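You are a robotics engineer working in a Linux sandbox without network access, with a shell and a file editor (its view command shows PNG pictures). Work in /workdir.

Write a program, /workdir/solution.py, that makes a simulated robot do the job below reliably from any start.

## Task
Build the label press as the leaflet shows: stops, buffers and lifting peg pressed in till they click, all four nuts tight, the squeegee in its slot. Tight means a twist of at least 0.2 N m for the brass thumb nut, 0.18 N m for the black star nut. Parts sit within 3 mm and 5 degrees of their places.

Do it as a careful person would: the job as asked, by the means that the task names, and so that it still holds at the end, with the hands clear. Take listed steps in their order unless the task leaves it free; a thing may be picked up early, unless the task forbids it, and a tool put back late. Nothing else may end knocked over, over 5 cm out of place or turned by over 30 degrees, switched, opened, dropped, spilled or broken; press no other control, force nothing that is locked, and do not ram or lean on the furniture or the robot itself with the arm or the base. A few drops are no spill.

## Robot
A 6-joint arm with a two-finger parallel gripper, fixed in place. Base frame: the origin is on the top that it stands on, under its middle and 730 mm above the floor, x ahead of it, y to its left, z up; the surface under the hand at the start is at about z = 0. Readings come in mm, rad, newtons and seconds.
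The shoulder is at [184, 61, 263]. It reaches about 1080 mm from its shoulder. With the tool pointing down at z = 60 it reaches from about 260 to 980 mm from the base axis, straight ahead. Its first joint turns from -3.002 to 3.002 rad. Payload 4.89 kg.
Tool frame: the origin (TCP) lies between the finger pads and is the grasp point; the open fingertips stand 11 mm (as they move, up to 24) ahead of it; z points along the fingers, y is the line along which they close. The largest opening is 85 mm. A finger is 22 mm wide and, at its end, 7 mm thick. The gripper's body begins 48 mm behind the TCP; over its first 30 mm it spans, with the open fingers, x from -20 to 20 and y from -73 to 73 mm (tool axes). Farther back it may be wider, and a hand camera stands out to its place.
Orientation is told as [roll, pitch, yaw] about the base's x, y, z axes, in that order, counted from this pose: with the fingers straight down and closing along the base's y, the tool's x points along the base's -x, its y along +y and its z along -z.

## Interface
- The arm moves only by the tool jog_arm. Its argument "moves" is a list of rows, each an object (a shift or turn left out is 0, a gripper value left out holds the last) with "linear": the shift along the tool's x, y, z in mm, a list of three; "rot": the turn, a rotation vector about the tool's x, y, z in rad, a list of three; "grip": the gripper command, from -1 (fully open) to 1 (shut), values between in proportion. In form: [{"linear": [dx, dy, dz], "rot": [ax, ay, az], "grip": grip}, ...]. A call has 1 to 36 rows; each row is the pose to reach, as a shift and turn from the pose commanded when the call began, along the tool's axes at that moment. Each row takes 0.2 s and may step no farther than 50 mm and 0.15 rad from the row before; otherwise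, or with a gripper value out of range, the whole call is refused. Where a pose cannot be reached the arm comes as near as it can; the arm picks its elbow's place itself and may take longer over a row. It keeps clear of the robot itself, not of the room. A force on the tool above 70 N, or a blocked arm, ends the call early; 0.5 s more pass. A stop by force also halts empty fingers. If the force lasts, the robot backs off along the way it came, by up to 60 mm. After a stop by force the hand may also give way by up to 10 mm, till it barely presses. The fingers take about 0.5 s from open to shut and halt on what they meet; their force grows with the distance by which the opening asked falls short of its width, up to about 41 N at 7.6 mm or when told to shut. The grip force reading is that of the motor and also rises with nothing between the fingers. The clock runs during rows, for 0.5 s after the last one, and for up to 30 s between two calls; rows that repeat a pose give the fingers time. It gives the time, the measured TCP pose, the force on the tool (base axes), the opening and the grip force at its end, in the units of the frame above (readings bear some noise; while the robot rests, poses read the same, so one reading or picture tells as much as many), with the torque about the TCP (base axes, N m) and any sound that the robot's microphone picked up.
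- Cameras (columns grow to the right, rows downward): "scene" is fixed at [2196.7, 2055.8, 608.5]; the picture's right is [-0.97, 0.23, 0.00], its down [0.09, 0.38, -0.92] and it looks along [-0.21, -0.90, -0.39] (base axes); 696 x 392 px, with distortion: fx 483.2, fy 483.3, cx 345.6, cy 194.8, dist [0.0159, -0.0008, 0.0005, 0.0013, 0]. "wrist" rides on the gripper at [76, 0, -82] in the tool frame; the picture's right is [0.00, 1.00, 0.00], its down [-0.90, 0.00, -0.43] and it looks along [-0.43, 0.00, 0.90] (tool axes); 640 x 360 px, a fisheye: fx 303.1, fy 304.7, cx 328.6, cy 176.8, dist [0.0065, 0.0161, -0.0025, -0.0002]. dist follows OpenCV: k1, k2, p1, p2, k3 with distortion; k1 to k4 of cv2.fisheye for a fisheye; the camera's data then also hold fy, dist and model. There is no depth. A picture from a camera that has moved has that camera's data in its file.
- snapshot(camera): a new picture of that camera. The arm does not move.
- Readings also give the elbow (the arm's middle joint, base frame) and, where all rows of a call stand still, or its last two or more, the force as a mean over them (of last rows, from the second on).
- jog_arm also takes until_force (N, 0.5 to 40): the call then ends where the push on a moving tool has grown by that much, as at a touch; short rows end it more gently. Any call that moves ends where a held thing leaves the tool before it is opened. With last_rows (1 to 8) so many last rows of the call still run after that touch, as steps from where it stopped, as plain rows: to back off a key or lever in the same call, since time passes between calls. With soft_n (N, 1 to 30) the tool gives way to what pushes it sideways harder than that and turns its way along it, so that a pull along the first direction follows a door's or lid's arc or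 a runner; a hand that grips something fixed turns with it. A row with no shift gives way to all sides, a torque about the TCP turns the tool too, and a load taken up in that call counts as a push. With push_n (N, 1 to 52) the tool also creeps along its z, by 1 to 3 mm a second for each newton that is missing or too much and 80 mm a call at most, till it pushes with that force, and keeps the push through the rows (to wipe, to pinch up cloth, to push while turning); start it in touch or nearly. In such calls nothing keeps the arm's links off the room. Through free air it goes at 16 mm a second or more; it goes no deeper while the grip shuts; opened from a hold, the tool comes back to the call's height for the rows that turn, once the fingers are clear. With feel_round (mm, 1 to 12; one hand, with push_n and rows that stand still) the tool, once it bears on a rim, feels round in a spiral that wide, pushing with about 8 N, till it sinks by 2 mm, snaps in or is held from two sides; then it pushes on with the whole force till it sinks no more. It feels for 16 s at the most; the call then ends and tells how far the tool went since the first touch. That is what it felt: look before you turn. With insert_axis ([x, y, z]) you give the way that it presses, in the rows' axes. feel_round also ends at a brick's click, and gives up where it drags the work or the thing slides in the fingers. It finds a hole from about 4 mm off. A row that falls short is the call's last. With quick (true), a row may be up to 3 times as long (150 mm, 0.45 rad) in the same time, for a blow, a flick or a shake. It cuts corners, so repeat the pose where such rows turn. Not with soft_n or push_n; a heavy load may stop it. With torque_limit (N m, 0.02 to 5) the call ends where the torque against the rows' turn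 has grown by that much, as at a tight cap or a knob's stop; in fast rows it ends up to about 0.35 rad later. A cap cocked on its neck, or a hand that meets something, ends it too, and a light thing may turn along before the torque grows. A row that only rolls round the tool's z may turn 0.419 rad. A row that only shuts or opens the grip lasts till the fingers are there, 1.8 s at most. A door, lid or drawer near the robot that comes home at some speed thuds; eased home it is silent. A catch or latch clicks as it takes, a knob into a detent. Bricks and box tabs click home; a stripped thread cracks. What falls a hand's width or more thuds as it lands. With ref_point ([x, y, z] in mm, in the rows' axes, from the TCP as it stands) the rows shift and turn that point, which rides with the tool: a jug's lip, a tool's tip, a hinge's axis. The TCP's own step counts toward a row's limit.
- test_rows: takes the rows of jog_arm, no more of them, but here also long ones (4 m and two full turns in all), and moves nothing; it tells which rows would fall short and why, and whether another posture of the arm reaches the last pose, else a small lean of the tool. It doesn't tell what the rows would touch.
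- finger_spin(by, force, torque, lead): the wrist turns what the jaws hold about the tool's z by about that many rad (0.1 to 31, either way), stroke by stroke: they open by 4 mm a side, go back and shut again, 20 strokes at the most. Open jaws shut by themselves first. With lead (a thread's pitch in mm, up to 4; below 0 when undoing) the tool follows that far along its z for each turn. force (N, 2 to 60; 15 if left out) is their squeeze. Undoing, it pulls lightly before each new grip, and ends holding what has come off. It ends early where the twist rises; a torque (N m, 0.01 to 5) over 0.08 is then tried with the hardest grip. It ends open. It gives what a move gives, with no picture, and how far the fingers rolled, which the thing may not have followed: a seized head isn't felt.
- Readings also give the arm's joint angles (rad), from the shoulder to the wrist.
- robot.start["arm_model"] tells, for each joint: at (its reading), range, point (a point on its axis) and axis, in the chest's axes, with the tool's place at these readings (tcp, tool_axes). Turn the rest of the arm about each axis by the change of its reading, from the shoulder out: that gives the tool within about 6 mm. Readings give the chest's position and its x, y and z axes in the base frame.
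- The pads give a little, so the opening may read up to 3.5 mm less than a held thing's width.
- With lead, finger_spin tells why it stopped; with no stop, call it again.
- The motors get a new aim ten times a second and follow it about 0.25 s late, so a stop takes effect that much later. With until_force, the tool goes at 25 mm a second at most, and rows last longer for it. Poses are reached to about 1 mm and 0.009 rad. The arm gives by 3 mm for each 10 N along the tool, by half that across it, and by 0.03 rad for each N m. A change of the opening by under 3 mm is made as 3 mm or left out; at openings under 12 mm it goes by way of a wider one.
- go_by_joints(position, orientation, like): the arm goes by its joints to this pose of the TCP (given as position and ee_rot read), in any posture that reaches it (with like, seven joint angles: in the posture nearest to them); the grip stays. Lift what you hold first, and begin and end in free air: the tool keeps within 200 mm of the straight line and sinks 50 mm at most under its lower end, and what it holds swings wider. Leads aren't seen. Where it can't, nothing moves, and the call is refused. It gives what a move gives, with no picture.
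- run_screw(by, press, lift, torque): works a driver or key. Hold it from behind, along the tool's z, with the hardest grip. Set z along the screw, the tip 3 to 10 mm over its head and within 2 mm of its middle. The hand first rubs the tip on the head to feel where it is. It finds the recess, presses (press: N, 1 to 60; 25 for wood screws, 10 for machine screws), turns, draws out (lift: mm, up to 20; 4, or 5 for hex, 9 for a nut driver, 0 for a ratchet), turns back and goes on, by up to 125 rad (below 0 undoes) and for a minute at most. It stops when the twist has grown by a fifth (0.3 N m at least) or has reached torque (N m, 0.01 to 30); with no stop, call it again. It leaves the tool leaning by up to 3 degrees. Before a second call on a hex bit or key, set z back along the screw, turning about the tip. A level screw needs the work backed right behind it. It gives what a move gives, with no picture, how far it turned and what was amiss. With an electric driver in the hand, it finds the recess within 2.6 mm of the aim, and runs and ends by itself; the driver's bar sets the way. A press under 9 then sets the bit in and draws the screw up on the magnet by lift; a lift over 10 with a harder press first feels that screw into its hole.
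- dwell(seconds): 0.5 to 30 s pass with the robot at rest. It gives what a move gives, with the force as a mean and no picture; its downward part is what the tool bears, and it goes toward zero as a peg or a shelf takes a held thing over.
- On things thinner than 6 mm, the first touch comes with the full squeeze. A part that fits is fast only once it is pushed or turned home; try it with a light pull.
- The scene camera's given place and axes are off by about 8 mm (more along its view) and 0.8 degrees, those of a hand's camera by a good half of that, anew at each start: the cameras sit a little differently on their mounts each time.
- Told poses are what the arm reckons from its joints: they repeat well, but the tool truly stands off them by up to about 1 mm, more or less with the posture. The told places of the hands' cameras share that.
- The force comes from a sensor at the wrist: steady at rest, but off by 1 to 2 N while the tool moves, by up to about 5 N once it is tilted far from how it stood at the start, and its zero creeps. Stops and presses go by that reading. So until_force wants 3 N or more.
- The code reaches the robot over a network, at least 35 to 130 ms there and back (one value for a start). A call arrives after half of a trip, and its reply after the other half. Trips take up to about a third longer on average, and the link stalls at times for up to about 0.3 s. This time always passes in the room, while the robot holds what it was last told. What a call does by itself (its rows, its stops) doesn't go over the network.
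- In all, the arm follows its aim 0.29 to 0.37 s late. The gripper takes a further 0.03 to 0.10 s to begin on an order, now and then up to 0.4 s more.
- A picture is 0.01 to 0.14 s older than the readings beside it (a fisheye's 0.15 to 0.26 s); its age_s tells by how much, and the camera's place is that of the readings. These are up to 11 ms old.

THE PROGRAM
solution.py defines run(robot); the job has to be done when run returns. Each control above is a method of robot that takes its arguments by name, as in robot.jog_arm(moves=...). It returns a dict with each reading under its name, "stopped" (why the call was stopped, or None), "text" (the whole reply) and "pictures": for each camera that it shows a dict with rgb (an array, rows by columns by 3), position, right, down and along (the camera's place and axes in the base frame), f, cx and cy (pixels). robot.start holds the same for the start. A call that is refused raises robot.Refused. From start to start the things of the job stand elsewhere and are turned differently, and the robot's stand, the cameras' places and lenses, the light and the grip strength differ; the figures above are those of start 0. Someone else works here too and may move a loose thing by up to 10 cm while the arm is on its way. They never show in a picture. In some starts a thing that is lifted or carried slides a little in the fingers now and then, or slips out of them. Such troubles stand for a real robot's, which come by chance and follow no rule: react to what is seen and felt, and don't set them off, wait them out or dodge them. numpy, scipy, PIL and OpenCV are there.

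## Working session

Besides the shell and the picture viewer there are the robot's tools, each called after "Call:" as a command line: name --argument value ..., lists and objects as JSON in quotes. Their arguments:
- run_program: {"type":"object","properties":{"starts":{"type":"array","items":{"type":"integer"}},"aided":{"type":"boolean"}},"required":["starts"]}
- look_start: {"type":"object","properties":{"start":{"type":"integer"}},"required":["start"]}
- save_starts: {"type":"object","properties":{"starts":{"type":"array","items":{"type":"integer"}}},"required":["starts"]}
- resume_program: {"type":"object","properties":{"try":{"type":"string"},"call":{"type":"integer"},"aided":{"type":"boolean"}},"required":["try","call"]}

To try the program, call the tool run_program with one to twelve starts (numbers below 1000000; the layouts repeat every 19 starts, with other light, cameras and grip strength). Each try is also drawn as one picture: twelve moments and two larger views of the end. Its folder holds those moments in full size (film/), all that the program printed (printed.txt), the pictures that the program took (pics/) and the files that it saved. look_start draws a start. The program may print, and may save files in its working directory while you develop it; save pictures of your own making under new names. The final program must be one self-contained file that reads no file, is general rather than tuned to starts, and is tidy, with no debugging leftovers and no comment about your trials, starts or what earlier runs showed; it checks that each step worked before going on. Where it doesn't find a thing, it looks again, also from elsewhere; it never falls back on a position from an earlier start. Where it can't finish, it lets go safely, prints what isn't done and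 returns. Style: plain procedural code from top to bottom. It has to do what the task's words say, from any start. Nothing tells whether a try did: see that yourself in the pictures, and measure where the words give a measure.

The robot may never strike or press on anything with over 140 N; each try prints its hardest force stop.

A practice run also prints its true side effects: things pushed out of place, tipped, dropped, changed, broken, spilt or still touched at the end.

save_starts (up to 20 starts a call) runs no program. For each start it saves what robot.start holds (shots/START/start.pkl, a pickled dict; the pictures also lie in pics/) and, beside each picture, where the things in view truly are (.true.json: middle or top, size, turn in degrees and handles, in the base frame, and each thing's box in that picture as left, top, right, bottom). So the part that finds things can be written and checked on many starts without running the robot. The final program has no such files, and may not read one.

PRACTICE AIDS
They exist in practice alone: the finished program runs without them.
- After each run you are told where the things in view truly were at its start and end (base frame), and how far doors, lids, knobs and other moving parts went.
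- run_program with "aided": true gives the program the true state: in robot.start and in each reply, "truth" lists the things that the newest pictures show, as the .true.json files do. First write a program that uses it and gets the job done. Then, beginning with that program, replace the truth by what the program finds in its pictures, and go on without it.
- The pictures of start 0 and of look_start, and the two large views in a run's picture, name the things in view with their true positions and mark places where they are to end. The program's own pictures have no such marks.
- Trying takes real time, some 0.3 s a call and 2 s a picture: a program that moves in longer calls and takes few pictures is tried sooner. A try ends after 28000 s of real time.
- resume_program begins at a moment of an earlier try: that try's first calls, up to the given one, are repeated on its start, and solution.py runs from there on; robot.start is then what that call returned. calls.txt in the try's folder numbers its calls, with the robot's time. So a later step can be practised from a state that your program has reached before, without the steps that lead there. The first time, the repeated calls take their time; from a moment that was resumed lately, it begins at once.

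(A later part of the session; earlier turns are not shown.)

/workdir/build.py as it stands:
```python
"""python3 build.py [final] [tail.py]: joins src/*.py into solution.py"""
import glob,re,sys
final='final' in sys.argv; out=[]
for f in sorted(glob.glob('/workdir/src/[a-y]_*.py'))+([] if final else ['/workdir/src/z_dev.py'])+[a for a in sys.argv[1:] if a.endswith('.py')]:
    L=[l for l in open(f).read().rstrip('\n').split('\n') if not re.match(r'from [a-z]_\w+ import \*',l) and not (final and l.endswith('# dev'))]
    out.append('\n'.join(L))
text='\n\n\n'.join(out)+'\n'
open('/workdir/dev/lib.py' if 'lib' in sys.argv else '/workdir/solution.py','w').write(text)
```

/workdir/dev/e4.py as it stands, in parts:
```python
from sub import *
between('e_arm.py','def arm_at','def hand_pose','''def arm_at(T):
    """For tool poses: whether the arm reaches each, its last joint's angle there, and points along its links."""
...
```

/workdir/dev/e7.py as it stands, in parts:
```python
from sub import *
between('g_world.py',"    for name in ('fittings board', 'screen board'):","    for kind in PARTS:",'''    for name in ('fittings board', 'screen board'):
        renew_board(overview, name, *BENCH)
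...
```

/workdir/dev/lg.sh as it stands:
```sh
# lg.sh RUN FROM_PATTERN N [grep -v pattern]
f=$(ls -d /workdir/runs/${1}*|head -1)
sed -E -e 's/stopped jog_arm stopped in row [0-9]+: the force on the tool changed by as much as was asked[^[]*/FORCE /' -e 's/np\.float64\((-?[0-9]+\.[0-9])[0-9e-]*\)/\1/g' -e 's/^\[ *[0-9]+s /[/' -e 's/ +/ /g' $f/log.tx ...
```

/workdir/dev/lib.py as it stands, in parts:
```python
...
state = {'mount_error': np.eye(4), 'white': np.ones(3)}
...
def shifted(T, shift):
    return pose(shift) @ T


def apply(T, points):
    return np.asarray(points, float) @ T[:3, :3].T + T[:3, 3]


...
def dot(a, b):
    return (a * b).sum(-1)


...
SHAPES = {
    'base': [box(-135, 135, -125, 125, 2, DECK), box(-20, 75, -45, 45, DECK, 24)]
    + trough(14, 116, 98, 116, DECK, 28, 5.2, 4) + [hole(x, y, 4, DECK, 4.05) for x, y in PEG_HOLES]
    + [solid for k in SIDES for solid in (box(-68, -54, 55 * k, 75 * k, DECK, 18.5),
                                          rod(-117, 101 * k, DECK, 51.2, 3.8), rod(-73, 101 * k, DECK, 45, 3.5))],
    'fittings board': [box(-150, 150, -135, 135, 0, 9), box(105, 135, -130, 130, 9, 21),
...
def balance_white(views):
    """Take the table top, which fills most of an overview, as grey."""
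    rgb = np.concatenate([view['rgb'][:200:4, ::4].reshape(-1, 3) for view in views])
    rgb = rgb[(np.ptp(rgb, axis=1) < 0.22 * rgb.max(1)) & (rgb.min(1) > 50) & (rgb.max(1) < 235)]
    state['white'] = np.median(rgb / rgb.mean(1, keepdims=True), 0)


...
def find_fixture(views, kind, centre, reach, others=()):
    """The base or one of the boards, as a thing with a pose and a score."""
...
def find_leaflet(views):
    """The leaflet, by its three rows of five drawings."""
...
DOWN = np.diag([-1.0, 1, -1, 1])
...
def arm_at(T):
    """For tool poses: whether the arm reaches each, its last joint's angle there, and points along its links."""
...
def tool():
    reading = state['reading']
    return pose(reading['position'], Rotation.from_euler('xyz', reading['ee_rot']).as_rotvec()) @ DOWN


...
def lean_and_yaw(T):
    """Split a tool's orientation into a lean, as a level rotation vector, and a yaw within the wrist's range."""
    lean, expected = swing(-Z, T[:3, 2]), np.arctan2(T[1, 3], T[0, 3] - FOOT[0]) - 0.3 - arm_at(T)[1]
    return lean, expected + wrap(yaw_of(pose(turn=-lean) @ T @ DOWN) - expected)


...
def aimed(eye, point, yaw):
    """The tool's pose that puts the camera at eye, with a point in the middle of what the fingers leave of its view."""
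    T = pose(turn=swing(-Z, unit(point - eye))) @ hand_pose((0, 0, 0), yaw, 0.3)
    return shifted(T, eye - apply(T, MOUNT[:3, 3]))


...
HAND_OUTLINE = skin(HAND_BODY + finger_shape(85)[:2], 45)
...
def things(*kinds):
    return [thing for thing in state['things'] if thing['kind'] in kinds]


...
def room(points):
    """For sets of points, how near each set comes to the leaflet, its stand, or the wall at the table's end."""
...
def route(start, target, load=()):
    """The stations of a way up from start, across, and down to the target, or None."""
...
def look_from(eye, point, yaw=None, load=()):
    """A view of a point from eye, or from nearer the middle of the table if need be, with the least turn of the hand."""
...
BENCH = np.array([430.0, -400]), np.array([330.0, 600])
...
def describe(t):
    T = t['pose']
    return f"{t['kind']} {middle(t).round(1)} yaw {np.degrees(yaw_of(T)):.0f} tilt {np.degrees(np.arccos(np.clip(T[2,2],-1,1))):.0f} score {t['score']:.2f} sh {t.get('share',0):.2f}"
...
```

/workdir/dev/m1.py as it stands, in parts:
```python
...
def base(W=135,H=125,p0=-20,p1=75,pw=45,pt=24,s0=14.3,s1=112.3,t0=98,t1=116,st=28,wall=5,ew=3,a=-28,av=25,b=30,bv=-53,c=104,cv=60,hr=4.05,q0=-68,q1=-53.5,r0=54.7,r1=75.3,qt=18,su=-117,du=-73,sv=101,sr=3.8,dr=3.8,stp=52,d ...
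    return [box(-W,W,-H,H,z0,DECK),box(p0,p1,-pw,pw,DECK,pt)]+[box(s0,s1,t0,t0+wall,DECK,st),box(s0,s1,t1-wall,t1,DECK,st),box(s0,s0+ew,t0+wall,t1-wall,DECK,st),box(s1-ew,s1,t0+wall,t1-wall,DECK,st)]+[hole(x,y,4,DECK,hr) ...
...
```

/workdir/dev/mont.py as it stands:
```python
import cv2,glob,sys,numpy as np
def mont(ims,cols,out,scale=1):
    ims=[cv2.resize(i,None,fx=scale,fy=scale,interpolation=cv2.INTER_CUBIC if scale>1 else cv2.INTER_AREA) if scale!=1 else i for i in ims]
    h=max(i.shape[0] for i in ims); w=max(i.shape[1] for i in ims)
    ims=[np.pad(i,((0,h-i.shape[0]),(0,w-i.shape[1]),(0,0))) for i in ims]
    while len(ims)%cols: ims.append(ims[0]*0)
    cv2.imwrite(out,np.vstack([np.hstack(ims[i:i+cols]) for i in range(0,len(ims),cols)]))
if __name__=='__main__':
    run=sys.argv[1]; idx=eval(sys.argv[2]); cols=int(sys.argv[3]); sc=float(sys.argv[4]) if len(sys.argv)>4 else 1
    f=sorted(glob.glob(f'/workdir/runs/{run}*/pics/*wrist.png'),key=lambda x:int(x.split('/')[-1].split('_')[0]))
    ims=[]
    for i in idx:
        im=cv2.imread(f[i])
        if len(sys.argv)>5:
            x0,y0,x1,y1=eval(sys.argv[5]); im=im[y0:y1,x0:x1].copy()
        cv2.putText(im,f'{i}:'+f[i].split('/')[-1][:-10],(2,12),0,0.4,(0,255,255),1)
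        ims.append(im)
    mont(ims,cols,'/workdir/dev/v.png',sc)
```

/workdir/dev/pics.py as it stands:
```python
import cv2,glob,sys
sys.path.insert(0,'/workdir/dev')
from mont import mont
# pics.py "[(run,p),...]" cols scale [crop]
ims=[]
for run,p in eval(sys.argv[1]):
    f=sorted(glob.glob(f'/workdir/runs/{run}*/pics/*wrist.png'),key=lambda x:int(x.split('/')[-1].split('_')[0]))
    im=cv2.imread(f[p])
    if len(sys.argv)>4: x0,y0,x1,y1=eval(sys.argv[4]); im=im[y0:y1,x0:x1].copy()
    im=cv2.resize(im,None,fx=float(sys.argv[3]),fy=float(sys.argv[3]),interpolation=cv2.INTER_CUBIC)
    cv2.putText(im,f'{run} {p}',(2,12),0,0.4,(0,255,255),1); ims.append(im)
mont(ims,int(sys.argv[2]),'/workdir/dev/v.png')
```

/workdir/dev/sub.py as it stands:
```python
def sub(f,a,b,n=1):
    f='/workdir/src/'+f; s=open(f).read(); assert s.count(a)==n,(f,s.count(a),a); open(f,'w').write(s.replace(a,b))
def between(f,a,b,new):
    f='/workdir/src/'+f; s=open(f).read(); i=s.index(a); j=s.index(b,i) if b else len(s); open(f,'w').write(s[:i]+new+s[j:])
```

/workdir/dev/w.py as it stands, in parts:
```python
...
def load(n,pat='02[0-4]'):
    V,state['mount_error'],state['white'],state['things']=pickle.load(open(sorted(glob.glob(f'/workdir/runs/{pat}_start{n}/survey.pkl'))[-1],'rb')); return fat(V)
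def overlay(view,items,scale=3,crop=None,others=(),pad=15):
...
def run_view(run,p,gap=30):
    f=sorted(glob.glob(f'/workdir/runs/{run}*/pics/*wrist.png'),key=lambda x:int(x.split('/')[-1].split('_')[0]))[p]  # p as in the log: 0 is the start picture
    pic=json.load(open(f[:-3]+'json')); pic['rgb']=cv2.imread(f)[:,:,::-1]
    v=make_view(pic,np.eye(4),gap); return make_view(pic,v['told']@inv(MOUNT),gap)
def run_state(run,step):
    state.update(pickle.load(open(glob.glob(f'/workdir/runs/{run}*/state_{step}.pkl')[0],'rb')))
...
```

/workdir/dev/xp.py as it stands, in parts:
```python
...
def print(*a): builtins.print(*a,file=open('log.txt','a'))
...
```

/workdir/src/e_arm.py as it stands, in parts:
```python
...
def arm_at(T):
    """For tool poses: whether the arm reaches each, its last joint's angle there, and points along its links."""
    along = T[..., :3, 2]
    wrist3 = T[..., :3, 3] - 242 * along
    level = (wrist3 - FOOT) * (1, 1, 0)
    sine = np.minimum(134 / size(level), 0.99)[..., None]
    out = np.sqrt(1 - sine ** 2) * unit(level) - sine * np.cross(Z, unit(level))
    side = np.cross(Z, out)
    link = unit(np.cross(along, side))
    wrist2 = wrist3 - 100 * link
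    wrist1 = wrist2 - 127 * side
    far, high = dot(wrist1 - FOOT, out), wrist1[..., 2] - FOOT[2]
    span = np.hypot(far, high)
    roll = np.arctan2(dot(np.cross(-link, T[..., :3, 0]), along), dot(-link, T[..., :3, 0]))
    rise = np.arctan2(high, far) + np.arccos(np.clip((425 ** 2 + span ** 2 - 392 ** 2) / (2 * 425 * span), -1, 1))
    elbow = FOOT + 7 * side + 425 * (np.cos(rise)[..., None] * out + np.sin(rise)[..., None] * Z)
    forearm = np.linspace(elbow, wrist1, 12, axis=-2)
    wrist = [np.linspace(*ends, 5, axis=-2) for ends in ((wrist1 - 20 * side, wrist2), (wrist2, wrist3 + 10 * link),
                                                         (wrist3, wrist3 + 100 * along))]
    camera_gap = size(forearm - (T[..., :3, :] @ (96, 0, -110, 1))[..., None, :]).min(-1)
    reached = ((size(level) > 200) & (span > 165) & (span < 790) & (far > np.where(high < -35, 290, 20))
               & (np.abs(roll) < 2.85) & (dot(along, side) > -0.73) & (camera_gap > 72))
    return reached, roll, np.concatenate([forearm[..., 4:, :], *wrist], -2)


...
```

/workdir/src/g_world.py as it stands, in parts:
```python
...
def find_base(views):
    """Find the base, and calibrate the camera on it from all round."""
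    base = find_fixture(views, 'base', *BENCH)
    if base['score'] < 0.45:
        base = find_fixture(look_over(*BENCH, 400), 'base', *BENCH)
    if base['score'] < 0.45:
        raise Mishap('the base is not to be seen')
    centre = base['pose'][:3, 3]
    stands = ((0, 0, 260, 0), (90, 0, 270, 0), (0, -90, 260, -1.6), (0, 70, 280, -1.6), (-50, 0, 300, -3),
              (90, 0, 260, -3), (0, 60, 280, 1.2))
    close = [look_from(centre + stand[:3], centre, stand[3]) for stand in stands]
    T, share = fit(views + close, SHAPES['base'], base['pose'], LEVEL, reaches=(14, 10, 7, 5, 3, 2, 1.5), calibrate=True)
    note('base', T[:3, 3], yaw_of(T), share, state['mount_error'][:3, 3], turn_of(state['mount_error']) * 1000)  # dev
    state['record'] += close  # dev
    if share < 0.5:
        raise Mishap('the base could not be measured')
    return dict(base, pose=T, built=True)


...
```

View /workdir/runs/027_start38/film.png

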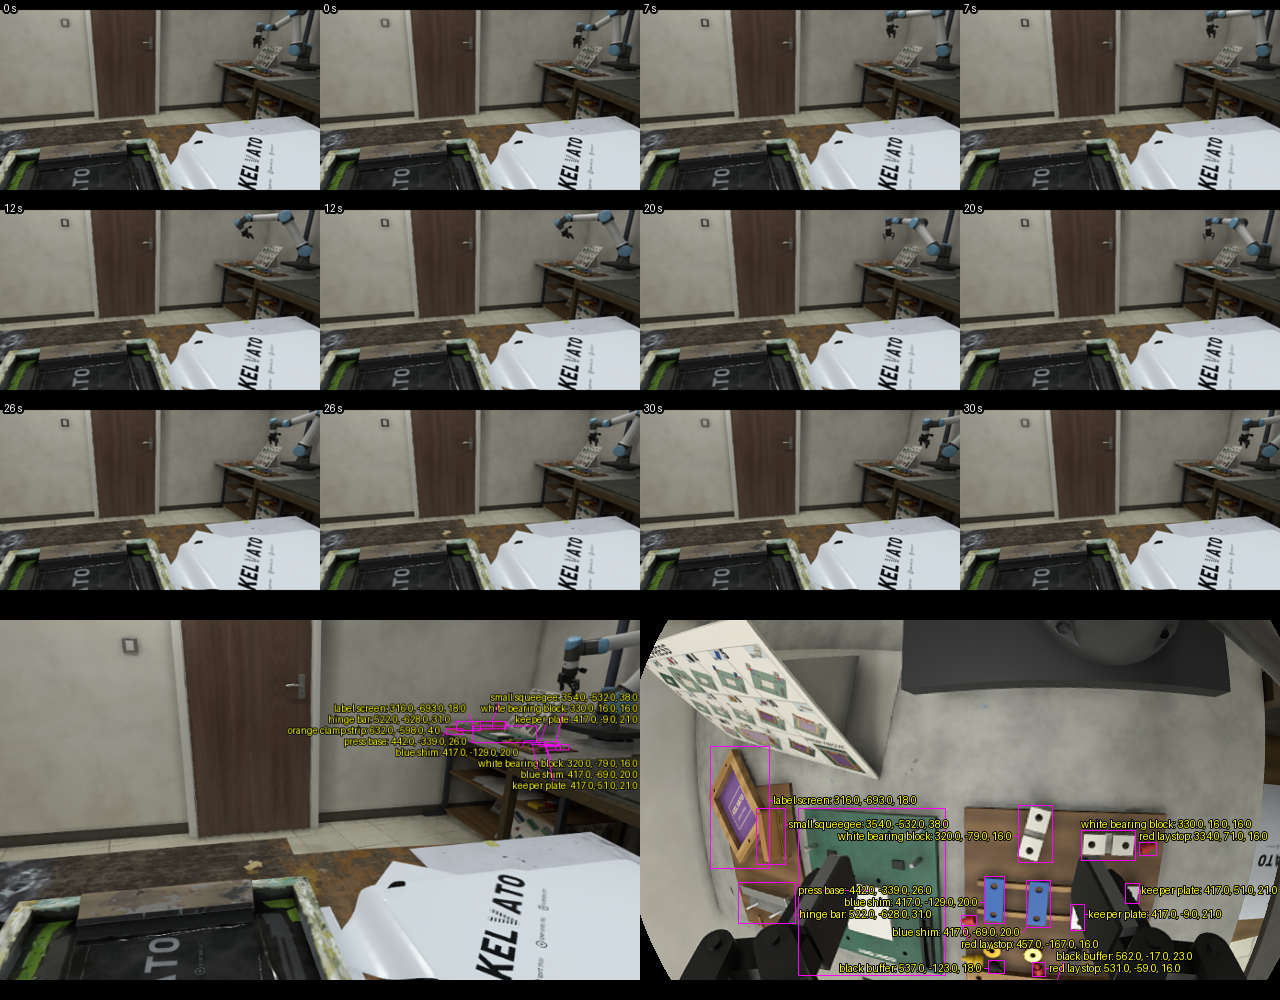

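```bash
cd /workdir/dev; cat > q11.py <<'E'
from w import *
V=[run_view('027_start38',p,85) for p in range(1,8)]
balance_white(V[:4]); l=find_leaflet(V[:4]); print(describe(l)); b=find_fixture(V[:4],'base',*BENCH); print(describe(b))
state['things']=[l]
for v in V: print(v['tool'][:3,3],v['told'][:3,3],np.degrees(lean_and_yaw(v['tool'])[1]).round())
mont([overlay(v,[(SHAPES['leaflet'],l['pose'])],1) for v in (V[1],V[3],V[5],V[6])],2,'v.png')
start=V[-1]['tool']; state['reading']={'position':start[:3,3],'ee_rot':Rotation.from_matrix((start@DOWN)[:3,:3]).as_euler('xyz')}
import lib
def tr(T,load=()):
    for S in route(tool(),T,load): r,roll,links=arm_at(S); print(S[:3,3],np.degrees(lean_and_yaw(S)[1]).round(),r,roll.round(2),room(links).round(),room(apply(S,HAND_OUTLINE)).round(), links[0].round(),links[7].round())
lib.travel=tr; lib.look=lambda:0
c=b['pose'][:3,3]; look_from(c+(0,70,280),c,-1.6)
E
python3 q11.py
```

```text
leaflet [ 207.7 -510.9  135.2] yaw -13 tilt 0 score 0.53 sh 0.00
base [ 445.1 -341.3    8. ] yaw 0 tilt 0 score 0.40 sh 0.00
[ 431.08 -723.3   379.52] [ 379.1 -723.3  479.3] 0.0
[ 448.28 -419.73  378.73] [ 400.1 -419.8  480.4] -0.0
[446.95 -89.86 378.87] [398.9 -89.8 480.6] 0.0
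[ 464.41 -419.66  368.69] [ 480.1 -419.8  480.1] -0.0
[ 235.51 -777.08  317.81] [ 211.6 -851.1  399.1] 62.0
[ 258.39 -537.91  299.79] [ 209.5 -550.   400.4] 1.0
[ 259.04 -261.69  299.26] [ 211.  -249.8  400.3] -1.0
[ 259.04 -261.69  299.26] -1.0 True -1.07 246.0 124.0 [ 66.   4. 617.] [ 173. -204.  533.]
[ 274.43 -268.47  290.44] -9.0 True -0.93 248.0 130.0 [ 74. -11. 619.] [ 182. -216.  526.]
[ 289.82 -275.26  281.62] -16.0 True -0.79 252.0 136.0 [ 83. -27. 620.] [ 191. -228.  520.]
[ 305.21 -282.04  272.8 ] -24.0 True -0.65 255.0 138.0 [ 91. -42. 620.] [ 200. -239.  513.]
[ 320.6  -288.83  263.98] -31.0 True -0.51 250.0 143.0 [100. -57. 619.] [ 209. -251.  506.]
[ 335.99 -295.61  255.16] -39.0 True -0.37 245.0 152.0 [109. -72. 618.] [ 218. -262.  498.]
[ 351.38 -302.39  246.33] -46.0 True -0.23 241.0 158.0 [119. -87. 616.] [ 227. -273.  491.]
[ 366.77 -309.18  237.51] -54.0 True -0.09 237.0 165.0 [ 128. -101.  613.] [ 236. -284.  483.]
[ 382.16 -315.96  228.69] -61.0 True 0.04 235.0 172.0 [ 138. -116.  610.] [ 245. -295.  474.]
[ 397.55 -322.75  219.87] -69.0 True 0.18 233.0 179.0 [ 147. -130.  606.] [ 254. -306.  466.]
[ 412.94 -329.53  211.05] -77.0 True 0.32 231.0 188.0 [ 157. -144.  602.] [ 263. -317.  457.]
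[ 428.34 -336.31  202.23] -84.0 True 0.45 231.0 197.0 [ 166. -158.  597.] [ 272. -328.  448.]
[ 443.73 -343.1   193.41] -92.0 True 0.59 231.0 208.0 [ 176. -171.  591.] [ 281. -339.  439.]
[ 443.73 -343.1   193.41] -92.0 True 0.59 231.0 208.0 [ 176. -171.  591.] [ 281. -339.  439.]
```

View /workdir/dev/v.png

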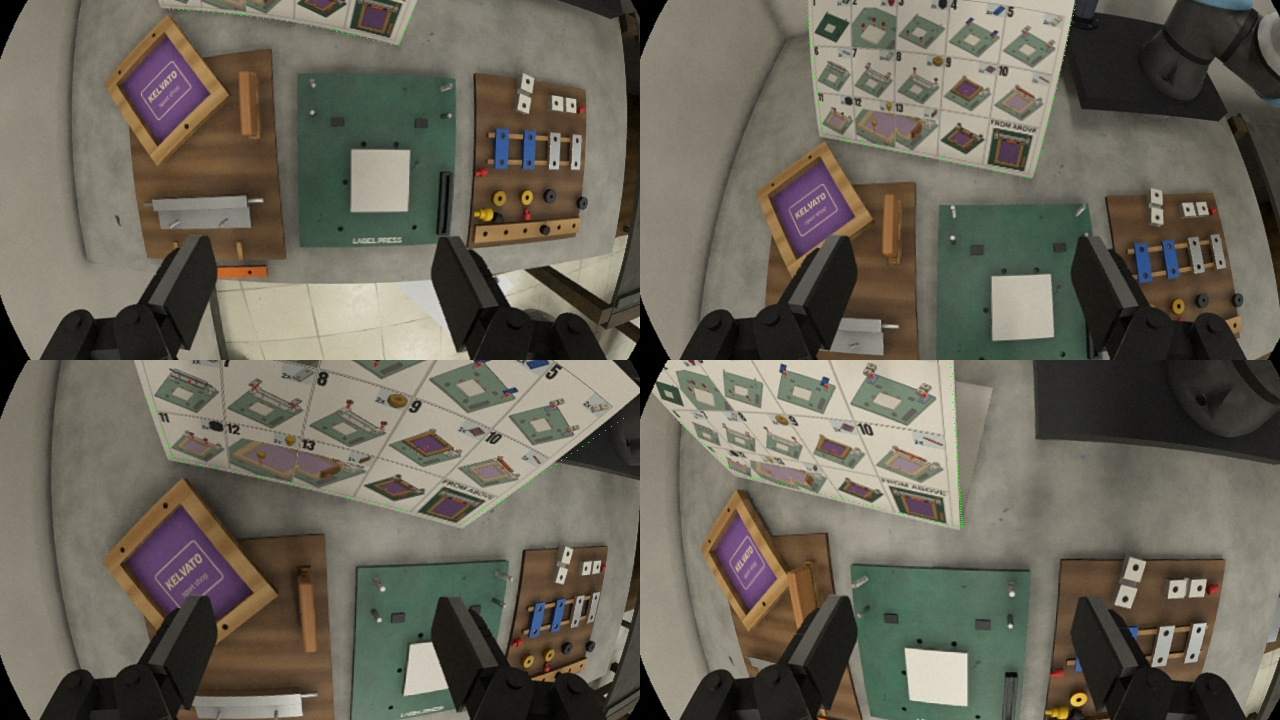

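```bash
cd /workdir/dev; cat > q11.py <<'E'
from w import *
T=aimed(np.array([210.,50,400]),np.array([210,-85,20.]),0)
T=shifted(T,np.array([271.2,-88.9,301.6])-T[:3,3]); r,roll,L=arm_at(T); print(L[:8].round(), 'elbow',(L[0]-(L[1]-L[0])*4).round())
ims=[]
for n,box_ in ((0,None),(8,None),(12,None),(14,None)):
    im=cv2.imread(glob.glob(f'/workdir/shots/{n}/pics/*scene.png')[0]); pic=json.load(open(glob.glob(f'/workdir/shots/{n}/pics/*scene.json')[0]))
    q=np.array([pic['right'],pic['down'],pic['along']])@(np.array([0,0,400])-pic['position']); u,v=int(pic['f']*q[0]/q[2]+pic['cx']),int(pic['f']*q[1]/q[2]+pic['cy'])
    im=cv2.copyMakeBorder(im,150,150,150,150,0); ims.append(cv2.resize(im[v+40:v+260,u+30:u+270],None,fx=2,fy=2,interpolation=cv2.INTER_CUBIC))
ims.append(cv2.imread(sorted(glob.glob('/workdir/runs/027_start38/film/*'))[-1]))
mont(ims,3,'v.png')
E
python3 q11.py nobuild; ls /workdir/runs/027_start38/film/
```

```text
[[-17.  53. 587.]
 [ 13.  36. 578.]
 [ 43.  18. 570.]
 [ 73.   0. 562.]
 [103. -17. 554.]
 [133. -35. 546.]
 [163. -53. 538.]
 [192. -70. 530.]] elbow [-136.  124.  619.]
00_0s.png
01_0s.png
02_7s.png
03_7s.png
04_12s.png
05_12s.png
06_20s.png
07_20s.png
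08_26s.png
09_26s.png
10_30s.png
11_30s.png
```

View /workdir/dev/v.png

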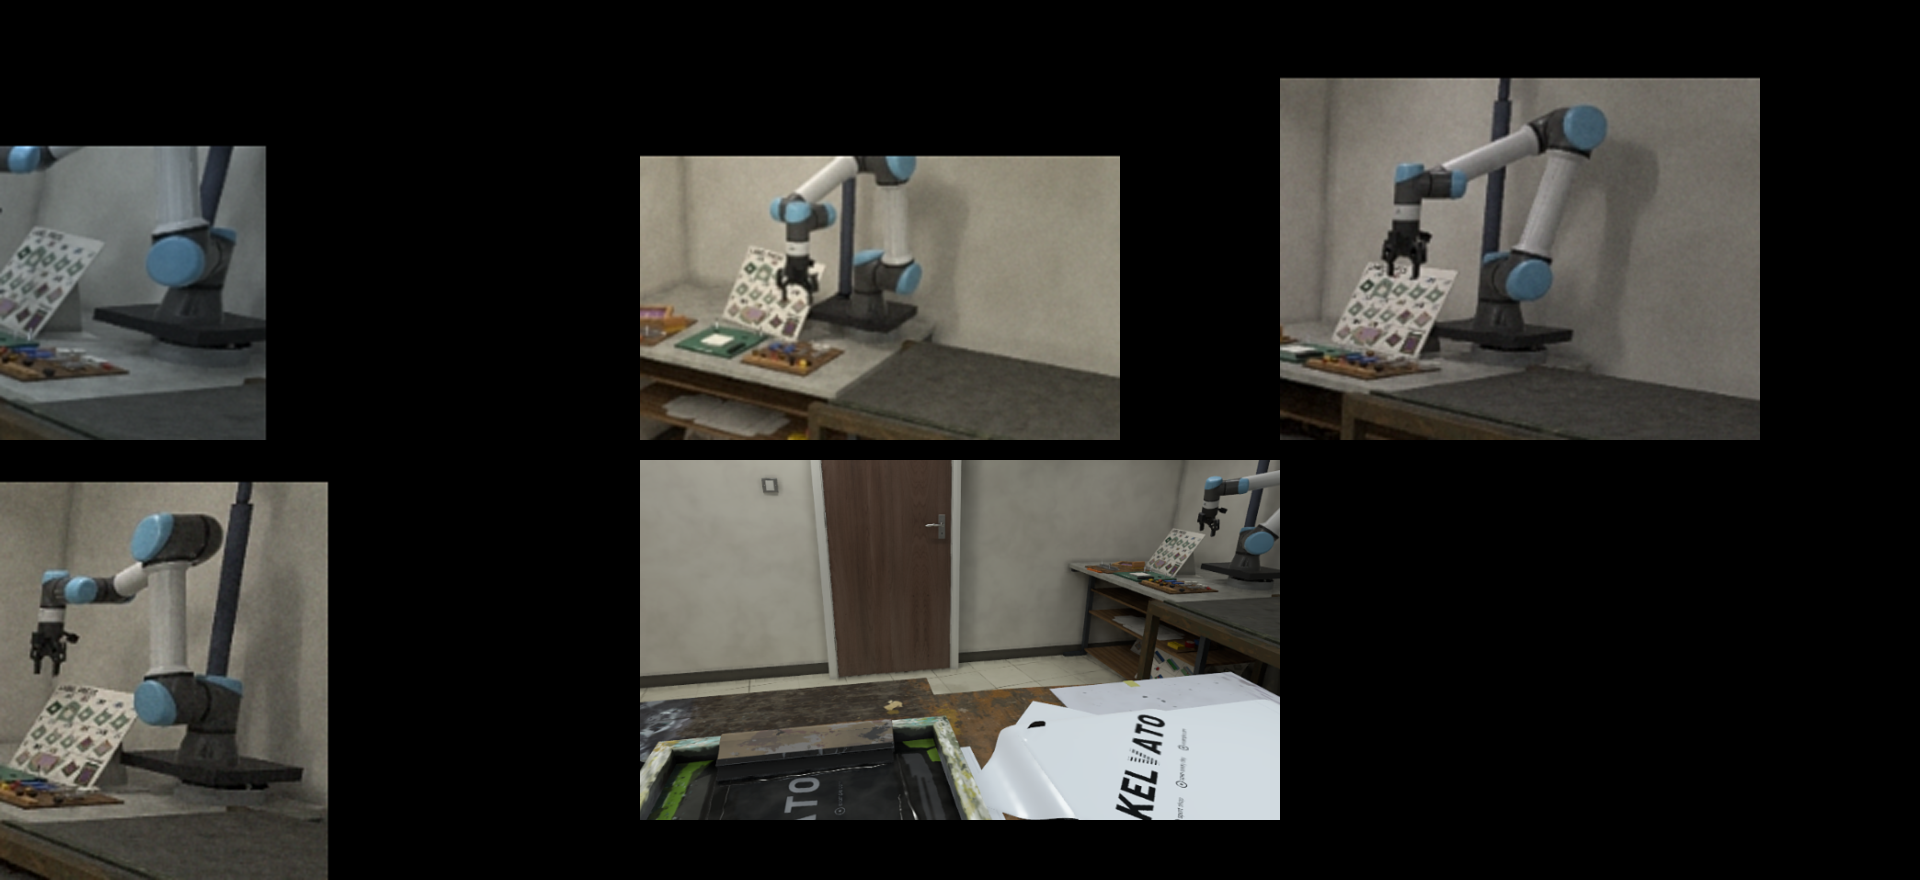

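```bash
cd /workdir/dev; python3 - <<'E'
from sub import *
sub('g_world.py',"    if base['score'] < 0.45:","    if base['score'] < 0.2:",2)
sub('e_arm.py',"& (np.abs(roll) < 2.85) & (dot(along, side) > -0.73) & (camera_gap > 72))","& (np.abs(roll) < 2.85) & (dot(along, side) > -0.73) & (camera_gap > 72) & (elbow[..., 0] > -85))")
E
grep -h pressed ../runs/027*/log.txt | cut -d']' -f2- | tr '\n' ';'; python3 pics.py "[('027_start49',p) for p in (94,95,96,100,113,114,115,116)]" 4 2 "(220,100,440,300)"
```

```text
    pressed True [-3.0, 6.4, 20.1] 48.4;    pressed True [-0.7, 3.7, 19.8] 48.2;    pressed True [-1.6, -0.2, 16.2] 48.2;    pressed True [-4.1, 5.5, 18.1] 50.2;    pressed True [-2.9, 3.6, 12.5] 50.1;    pressed True [-3.9, 3.4, 13.7] 92.5;    pressed True [-2.4, 5.3, 27.0] 48.8;    pressed True [1.1, 4.0, 14.4] 49.0;    pressed False [-5.8, 7.8, 56.6] 49.0;    pressed True [-6.0, 6.3, 26.6] 50.9;    pressed True [-4.9, 3.7, 20.1] 50.6;    pressed False [-6.4, 5.6, 52.0] 97.7;    pressed False [-8.2, 6.0, 54.5] 97.5;    pressed False [-7.2, 6.7, 54.3] 97.5;    pressed False [-7.6, 5.9, 53.8] 97.5;    pressed True [-2.4, 1.8, 15.1] 92.6;    pressed True [-2.2, 5.6, 21.6] 48.5;    pressed True [-2.7, 5.5, 22.3] 48.5;    pressed False [-5.5, 9.0, 57.3] 48.3;    pressed True [-3.0, 8.1, 27.1] 50.2;    pressed True [-5.0, 6.6, 29.1] 50.4;    pressed True [-1.8, 2.2, 14.0] 92.3;
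```

View /workdir/dev/v.png

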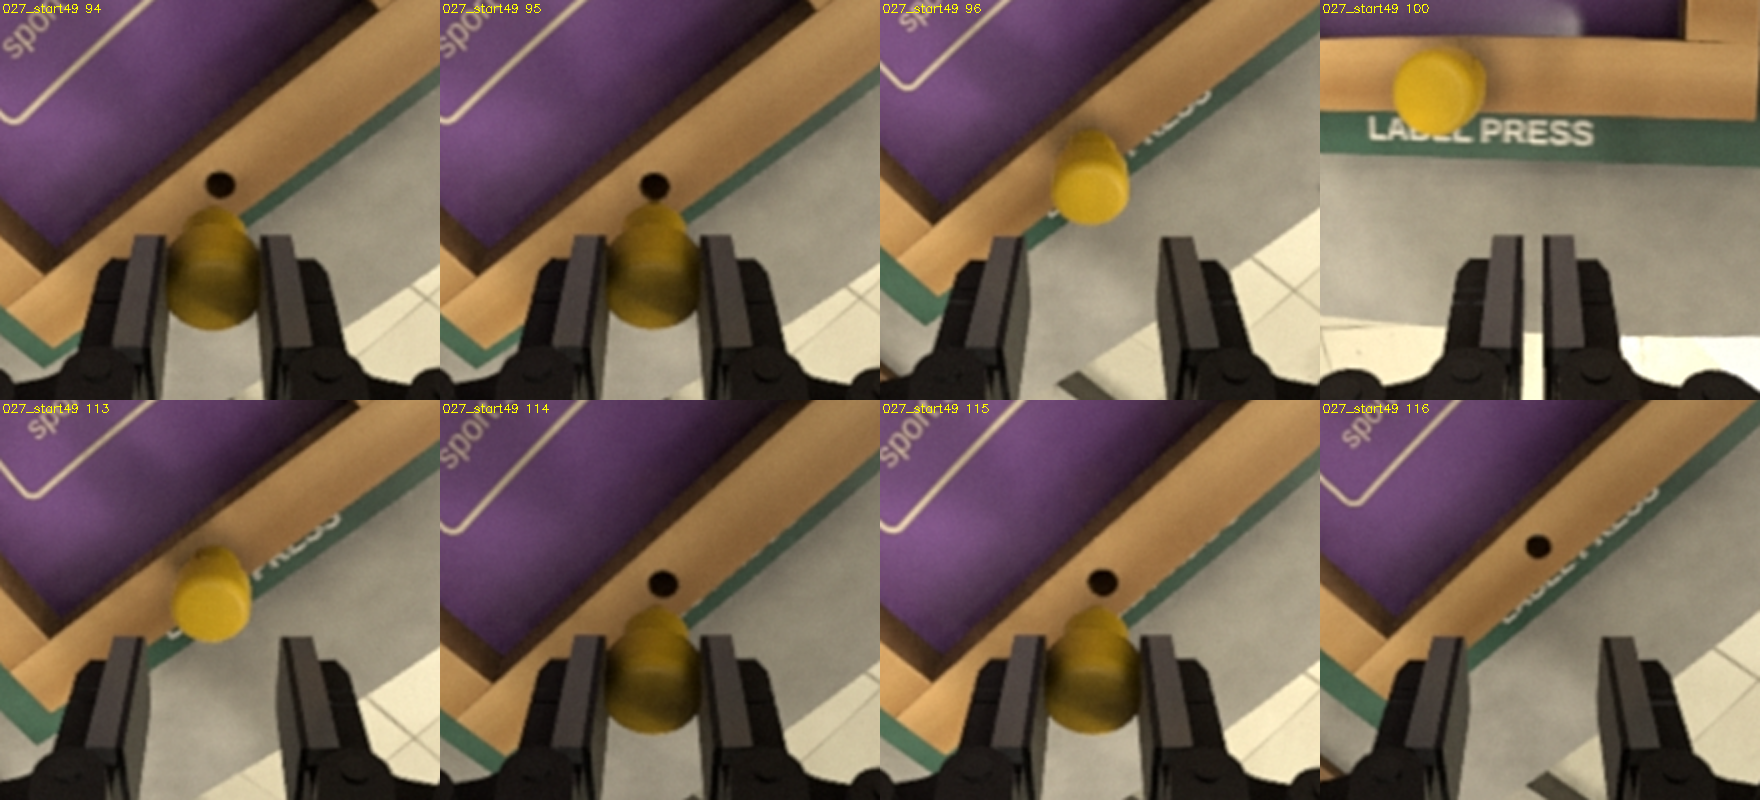

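```bash
cd /workdir/dev; for r in 49 43 55; do bash lg.sh 027_start$r "STEP 19" 200 "FORCE \|fit_in \([2-9]\|1[0-6]\) " | cut -c1-130| grep -v "refit base\|pick short"; done; cat > q1.py <<'E'
from w import *
run_state('027_start49',19)
ims=[]
for p in (129,130,131):
    v=run_view('027_start49',p,16)
    ims.append(overlay(v,[(SHAPES['base'][2:6],things('base')[0]['pose'])],2)[60:620,400:900])
mont(ims,3,'/workdir/dev/v.png')
E
python3 q1.py
```

```text
[c637 p128] STEP 19 ('squeegee', 'base', (65, 107, 14.0))
[c637 p128] plan squeegee [ 335.2 -556.4 46.3] yaw 12 tilt 0 score 0.47 sh 0.66 ('goal', 0.4, 14.4, -0.0)
[c640 p129] measure squeegee [-0.39 -0.23 -0.05] [-15.34 6.19 1.05] 0.48 0.61 0.61
[c643 p129] gap 16.1 14.4 [-0.8, 0.5, 1.4]
[c647 p130] measure squeegee [-0.68 -0.39 -0. ] [ 6. -2.58 -14.29] 0.41 0.53 0.6
[c649 p130] fit_in 0 (0, 0) left 14.3 depth -0.0 [-0.3, 0.3, 0.9] [-0.06, -0.05, 0.03]
[c651 p131] measure squeegee [0.9 0.09 0.01] [2.92 6.51 6.06] 0.51 0.61 0.71
[c653 p131] fit_in 1 (0, 0) left 14.69 depth -0.0 [-0.1, -0.4, 0.8] [0.06, -0.02, 0.03]
[c701 p131] fit_in 17 [ 1.62 -1.18] left 13.99 depth -0.0 [0.0, 0.5, 1.8] [-0.09, -0.02, 0.02]
[c702 p131] MISHAP the squeegee does not go in
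[c716 p135] measure squeegee [-0.27 1.28 -1.21] [ 15.55 -17.22 17.05] 0.53 0.62 0.72
[c716 p135] plan squeegee [ 334.7 -556.2 45.1] yaw -167 tilt 0 score 0.47 sh 0.66 ('goal', 0.4, 14.4, -0.0)
[c719 p136] measure squeegee [ 0.14 -0.19 -0.01] [-21.05 1.12 0.35] 0.44 0.62 0.5
[c722 p136] gap 16.1 14.4 [-0.5, 0.1, 0.9]
[c726 p137] measure squeegee [-0.24 0.42 -0.01] [-3.41 -3.57 4.42] 0.5 0.62 0.64
[c728 p137] fit_in 0 (0, 0) left 13.15 depth -0.0 [-0.3, 0.1, 0.2] [-0.02, -0.09, 0.03]
[c730 p138] measure squeegee [-0.5 -0.06 -0. ] [-3.94 -2.92 7.99] 0.44 0.56 0.62
[c732 p138] fit_in 1 (0, 0) left 12.92 depth -0.0 [-0.5, 0.3, 2.1] [-0.04, -0.06, 0.02]
[c780 p138] fit_in 17 [ 1.62 -1.18] left 12.52 depth -0.0 [0.2, -0.1, 1.0] [-0.06, -0.09, 0.01]
[c781 p138] MISHAP the squeegee does not go in
[c795 p142] measure squeegee [ 0.19 -0.32 0.82] [ 14.92 8.41 -12.6 ] 0.55 0.64 0.72
[c795 p142] plan squeegee [ 334.4 -556.4 46.1] yaw -167 tilt 1 score 0.47 sh 0.66 ('goal', 0.4, 14.4, -0.0)
[c798 p143] measure squeegee [ 0.2 -0.52 -0.02] [-15.36 0.34 -0.88] 0.52 0.65 0.63
[c801 p143] gap 16.1 14.4 [-0.6, 0.6, 1.5]
[c805 p144] measure squeegee [-0.77 -0.01 -0.01] [-3.64 -2.62 11.89] 0.52 0.66 0.62
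[c807 p144] fit_in 0 (0, 0) left 13.62 depth -0.0 [-0.2, 0.2, 0.3] [-0.04, -0.06, 0.02]
[c809 p145] measure squeegee [-0.14 -0.19 0. ] [-0.94 0.13 4.27] 0.52 0.68 0.58
[c811 p145] fit_in 1 (0, 0) left 0.46 depth -0.0 [-0.6, 0.3, 0.7] [-0.02, -0.12, 0.06]
[c814 p146] measure squeegee [ 0.17 -0.19 4.87] [ 4.13 -0.44 -8.66] 0.5 0.6 0.67
[c814 p146] plan squeegee [ 508.3 -231.3 55.5] yaw -1 tilt 0 score 0.47 sh 0.66 ('goal', 0.3, 14.4, -0.0)
[c817 p147] measure squeegee [ 0.39 -0.2 0.01] [-5.66 -1.73 0.9 ] 0.54 0.63 0.73
[c820 p147] gap 16.1 14.4 [-1.4, -0.1, 1.4]
[c824 p148] measure squeegee [ 0.33 -0.06 0.01] [-0.63 4.31 4.83] 0.63 0.72 0.77
[c826 p148] fit_in 0 (0, 0) left 4.65 depth -0.0 [-0.5, -0.7, 0.7] [-0.02, -0.16, 0.07]
[c828 p149] measure squeegee [-0.28 -0.24 0.01] [-1.36 -0.38 -3.7 ] 0.66 0.76 0.74
[c830 p149] fit_in 1 (0, 0) left 17.65 depth -0.0 [-1.2, -0.4, 1.1] [0.02, -0.2, 0.02]
[c848 p150] measure squeegee [-0.13 -0.32 2.82] [-5.69 -4.5 2.06] 0.53 0.62 0.73
[c849 p150] END 20
[c520 p98] STEP 19 ('squeegee', 'base', (65, 107, 14.0))
[c520 p98] plan squeegee [ 358.6 -670.6 46.3] yaw -0 tilt 0 score 0.57 sh 0.70 ('goal', 0.4, 14.4, -0.0)
[c523 p99] measure squeegee [-3.13 0.07 -0.01] [-5.13 -3.31 23.84] 0.38 0.51 0.56
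[c526 p99] gap 16.0 14.4 [-0.7, -2.0, 0.0]
[c530 p100] measure squeegee [-0.77 -0.81 -0. ] [-0.4 -1.97 -1.85] 0.35 0.56 0.4
[c532 p100] fit_in 0 (0, 0) left 14.79 depth -0.0 [-0.5, -0.7, -0.8] [0.02, -0.04, -0.01]
[c534 p101] measure squeegee [-0.16 -0.13 -0. ] [-5.63 -0.53 0.3 ] 0.35 0.54 0.43
[c536 p101] fit_in 1 (0, 0) left 14.36 depth -0.0 [-0.8, -0.5, 0.3] [0.05, -0.12, 0.02]
[c584 p101] fit_in 17 [ 1.62 -1.18] left 13.86 depth -0.0 [-0.4, -0.2, -0.5] [0.05, -0.06, 0.02]
[c585 p101] MISHAP the squeegee does not go in
[c599 p105] measure squeegee [ 1.2 -1.61 -4.71] [-26.73 8.14 -18.11] 0.22 0.39 0.33
[c599 p105] search squeegee [ 354.91 -671.02] 90.08 []
[c607 p109] search squeegee [ 354.91 -671.02] 195.08 ['squeegee [ 357.9 -670.3 46.3] yaw -0 tilt 0 score 0.54 sh 0.66']
[c607 p109] plan squeegee [ 357.9 -670.3 46.3] yaw -0 tilt 0 score 0.54 sh 0.66 ('goal', 0.4, 14.4, -0.0)
[c610 p110] measure squeegee [-0.45 -1.98 0. ] [-49.52 -5.69 -1.8 ] 0.53 0.59 0.81
[c613 p110] gap 16.0 14.4 [-0.3, 0.1, -1.1]
[c617 p111] measure squeegee [-0.27 -0.42 0. ] [ 8.13 -1.74 -3.26] 0.57 0.71 0.66
[c619 p111] fit_in 0 (0, 0) left 14.46 depth -0.0 [-0.3, -0.6, -0.7] [0.03, -0.04, 0.03]
[c621 p112] measure squeegee [0.05 0.12 0. ] [ 6.32 0.07 -0.52] 0.46 0.6 0.6
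[c623 p112] fit_in 1 (0, 0) left 0.89 depth -0.0 [-0.2, -0.9, -0.4] [0.05, 0.0, -0.02]
[c626 p113] measure squeegee [ 0. -0.12 5.55] [ 0.97 -8.52 4.94] 0.55 0.62 0.77
[c626 p113] plan squeegee [ 508. -331.2 56.2] yaw 180 tilt 0 score 0.54 sh 0.66 ('goal', 0.4, 14.4, -0.0)
[c629 p114] measure squeegee [-0.6 -0.61 0.01] [-3.2 -0.13 -1.3 ] 0.52 0.62 0.71
[c632 p114] gap 16.0 14.4 [-0.2, -0.6, -0.3]
[c636 p115] measure squeegee [-0.01 -1.18 -0. ] [ 0.35 -2.02 -10.88] 0.42 0.5 0.69
[c638 p115] fit_in 0 (0, 0) left 19.52 depth -0.0 [-0.7, -0.5, 0.5] [0.06, -0.09, 0.03]
[c640 p116] measure squeegee [ 0.91 -0.17 0. ] [ -3.88 3.45 -11.5 ] 0.37 0.47 0.63
[c642 p116] fit_in 1 (0, 0) left 13.68 depth -0.0 [-0.4, -0.7, -0.2] [0.08, -0.08, 0.0]
[c690 p116] fit_in 17 [ 1.62 -1.18] left 13.28 depth -0.0 [-0.5, -0.3, -0.4] [0.03, -0.06, 0.0]
[c691 p116] MISHAP the squeegee does not go in
[c705 p120] measure squeegee [-1.35 1.64 -3.43] [ 17.69 -17.85 37.99] 0.36 0.45 0.62
[c705 p120] plan squeegee [ 506.9 -332.3 59.1] yaw -180 tilt 2 score 0.54 sh 0.66 ('goal', 0.4, 14.4, -0.0)
[c708 p121] measure squeegee [-0.96 1.49 0.06] [19.33 -7.81 4.08] 0.59 0.72 0.68
[c711 p121] gap 16.0 14.4 [0.1, -1.0, -0.3]
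[c715 p122] measure squeegee [-0.18 -0.74 0. ] [-0.13 -0.34 0.38] 0.47 0.61 0.61
[c717 p122] fit_in 0 (0, 0) left 9.43 depth -0.0 [-0.8, -0.8, -0.9] [-0.08, -0.03, 0.03]
[c719 p123] measure squeegee [-0.54 -0.24 -0.01] [-7.39 -5.92 2.48] 0.43 0.59 0.53
[c721 p123] fit_in 1 (0, 0) left 19.07 depth -0.0 [0.1, -0.4, -0.8] [0.04, 0.01, 0.0]
[c763 p124] measure squeegee [ 0.12 -1.12 2.35] [-19.68 1.48 -3.47] 0.64 0.71 0.81
[c764 p124] END 20
[c518 p105] STEP 19 ('squeegee', 'base', (65, 107, 14.0))
[c518 p105] plan squeegee [ 373.3 -630.6 46.3] yaw 135 tilt 0 score 0.55 sh 0.70 ('goal', 0.3, 14.4, -0.0)
[c521 p106] measure squeegee [-0.08 -0.09 0.02] [-8.79 11.9 3.75] 0.57 0.67 0.74
[c524 p106] gap 15.8 14.4 [0.6, 0.9, 1.6]
[c528 p107] measure squeegee [-0.75 0.15 -0. ] [-4.66 -2.36 3.49] 0.59 0.7 0.71
[c530 p107] fit_in 0 (0, 0) left 14.36 depth -0.0 [0.1, -0.3, 0.8] [-0.07, 0.02, -0.01]
[c532 p108] measure squeegee [-0.07 0. -0. ] [-1.48 -1.76 2.92] 0.58 0.73 0.64
[c534 p108] fit_in 1 (0, 0) left 14.54 depth -0.0 [1.0, 0.1, 1.5] [-0.03, 0.05, 0.03]
[c582 p109] measure squeegee [ 0.08 -0.15 -1.25] [ 7.75 7.59 11.77] 0.04 0.43 0.01
[c582 p109] MISHAP the squeegee is not where it was put
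[c591 p113] measure squeegee [ 1.84 -2.58 1.04] [-0.94 -2.5 -4.01] 0.62 0.71 0.77
[c591 p113] plan squeegee [ 459.3 -282.3 52.1] yaw 179 tilt 0 score 0.55 sh 0.70 ('goal', 0.4, 14.4, -0.0)
[c594 p114] measure squeegee [-1.12 0.68 -0.01] [ 3.51 -1.98 2.12] 0.57 0.67 0.73
[c597 p114] gap 15.8 14.4 [0.9, 0.2, 1.1]
[c601 p115] measure squeegee [-0.56 0.38 -0. ] [-3.33 -2.44 7.48] 0.45 0.56 0.67
[c603 p115] fit_in 0 (0, 0) left 15.59 depth -0.0 [0.4, -0.1, 1.1] [-0.1, 0.05, 0.0]
[c605 p116] measure squeegee [ 0.32 -0.16 -0. ] [-3.7 3.18 8.12] 0.46 0.59 0.62
[c607 p116] fit_in 1 (0, 0) left 13.45 depth -0.0 [0.6, 0.3, 1.8] [-0.15, 0.17, 0.02]
[c655 p116] fit_in 17 [ 1.62 -1.18] left -0.85 depth -0.0 [0.5, -0.2, 0.4] [-0.07, 0.09, 0.01]
[c658 p117] measure squeegee [ 0.2 -0.39 1.33] [13.52 13.77 13.82] 0.4 0.52 0.58
[c659 p117] END 20
```

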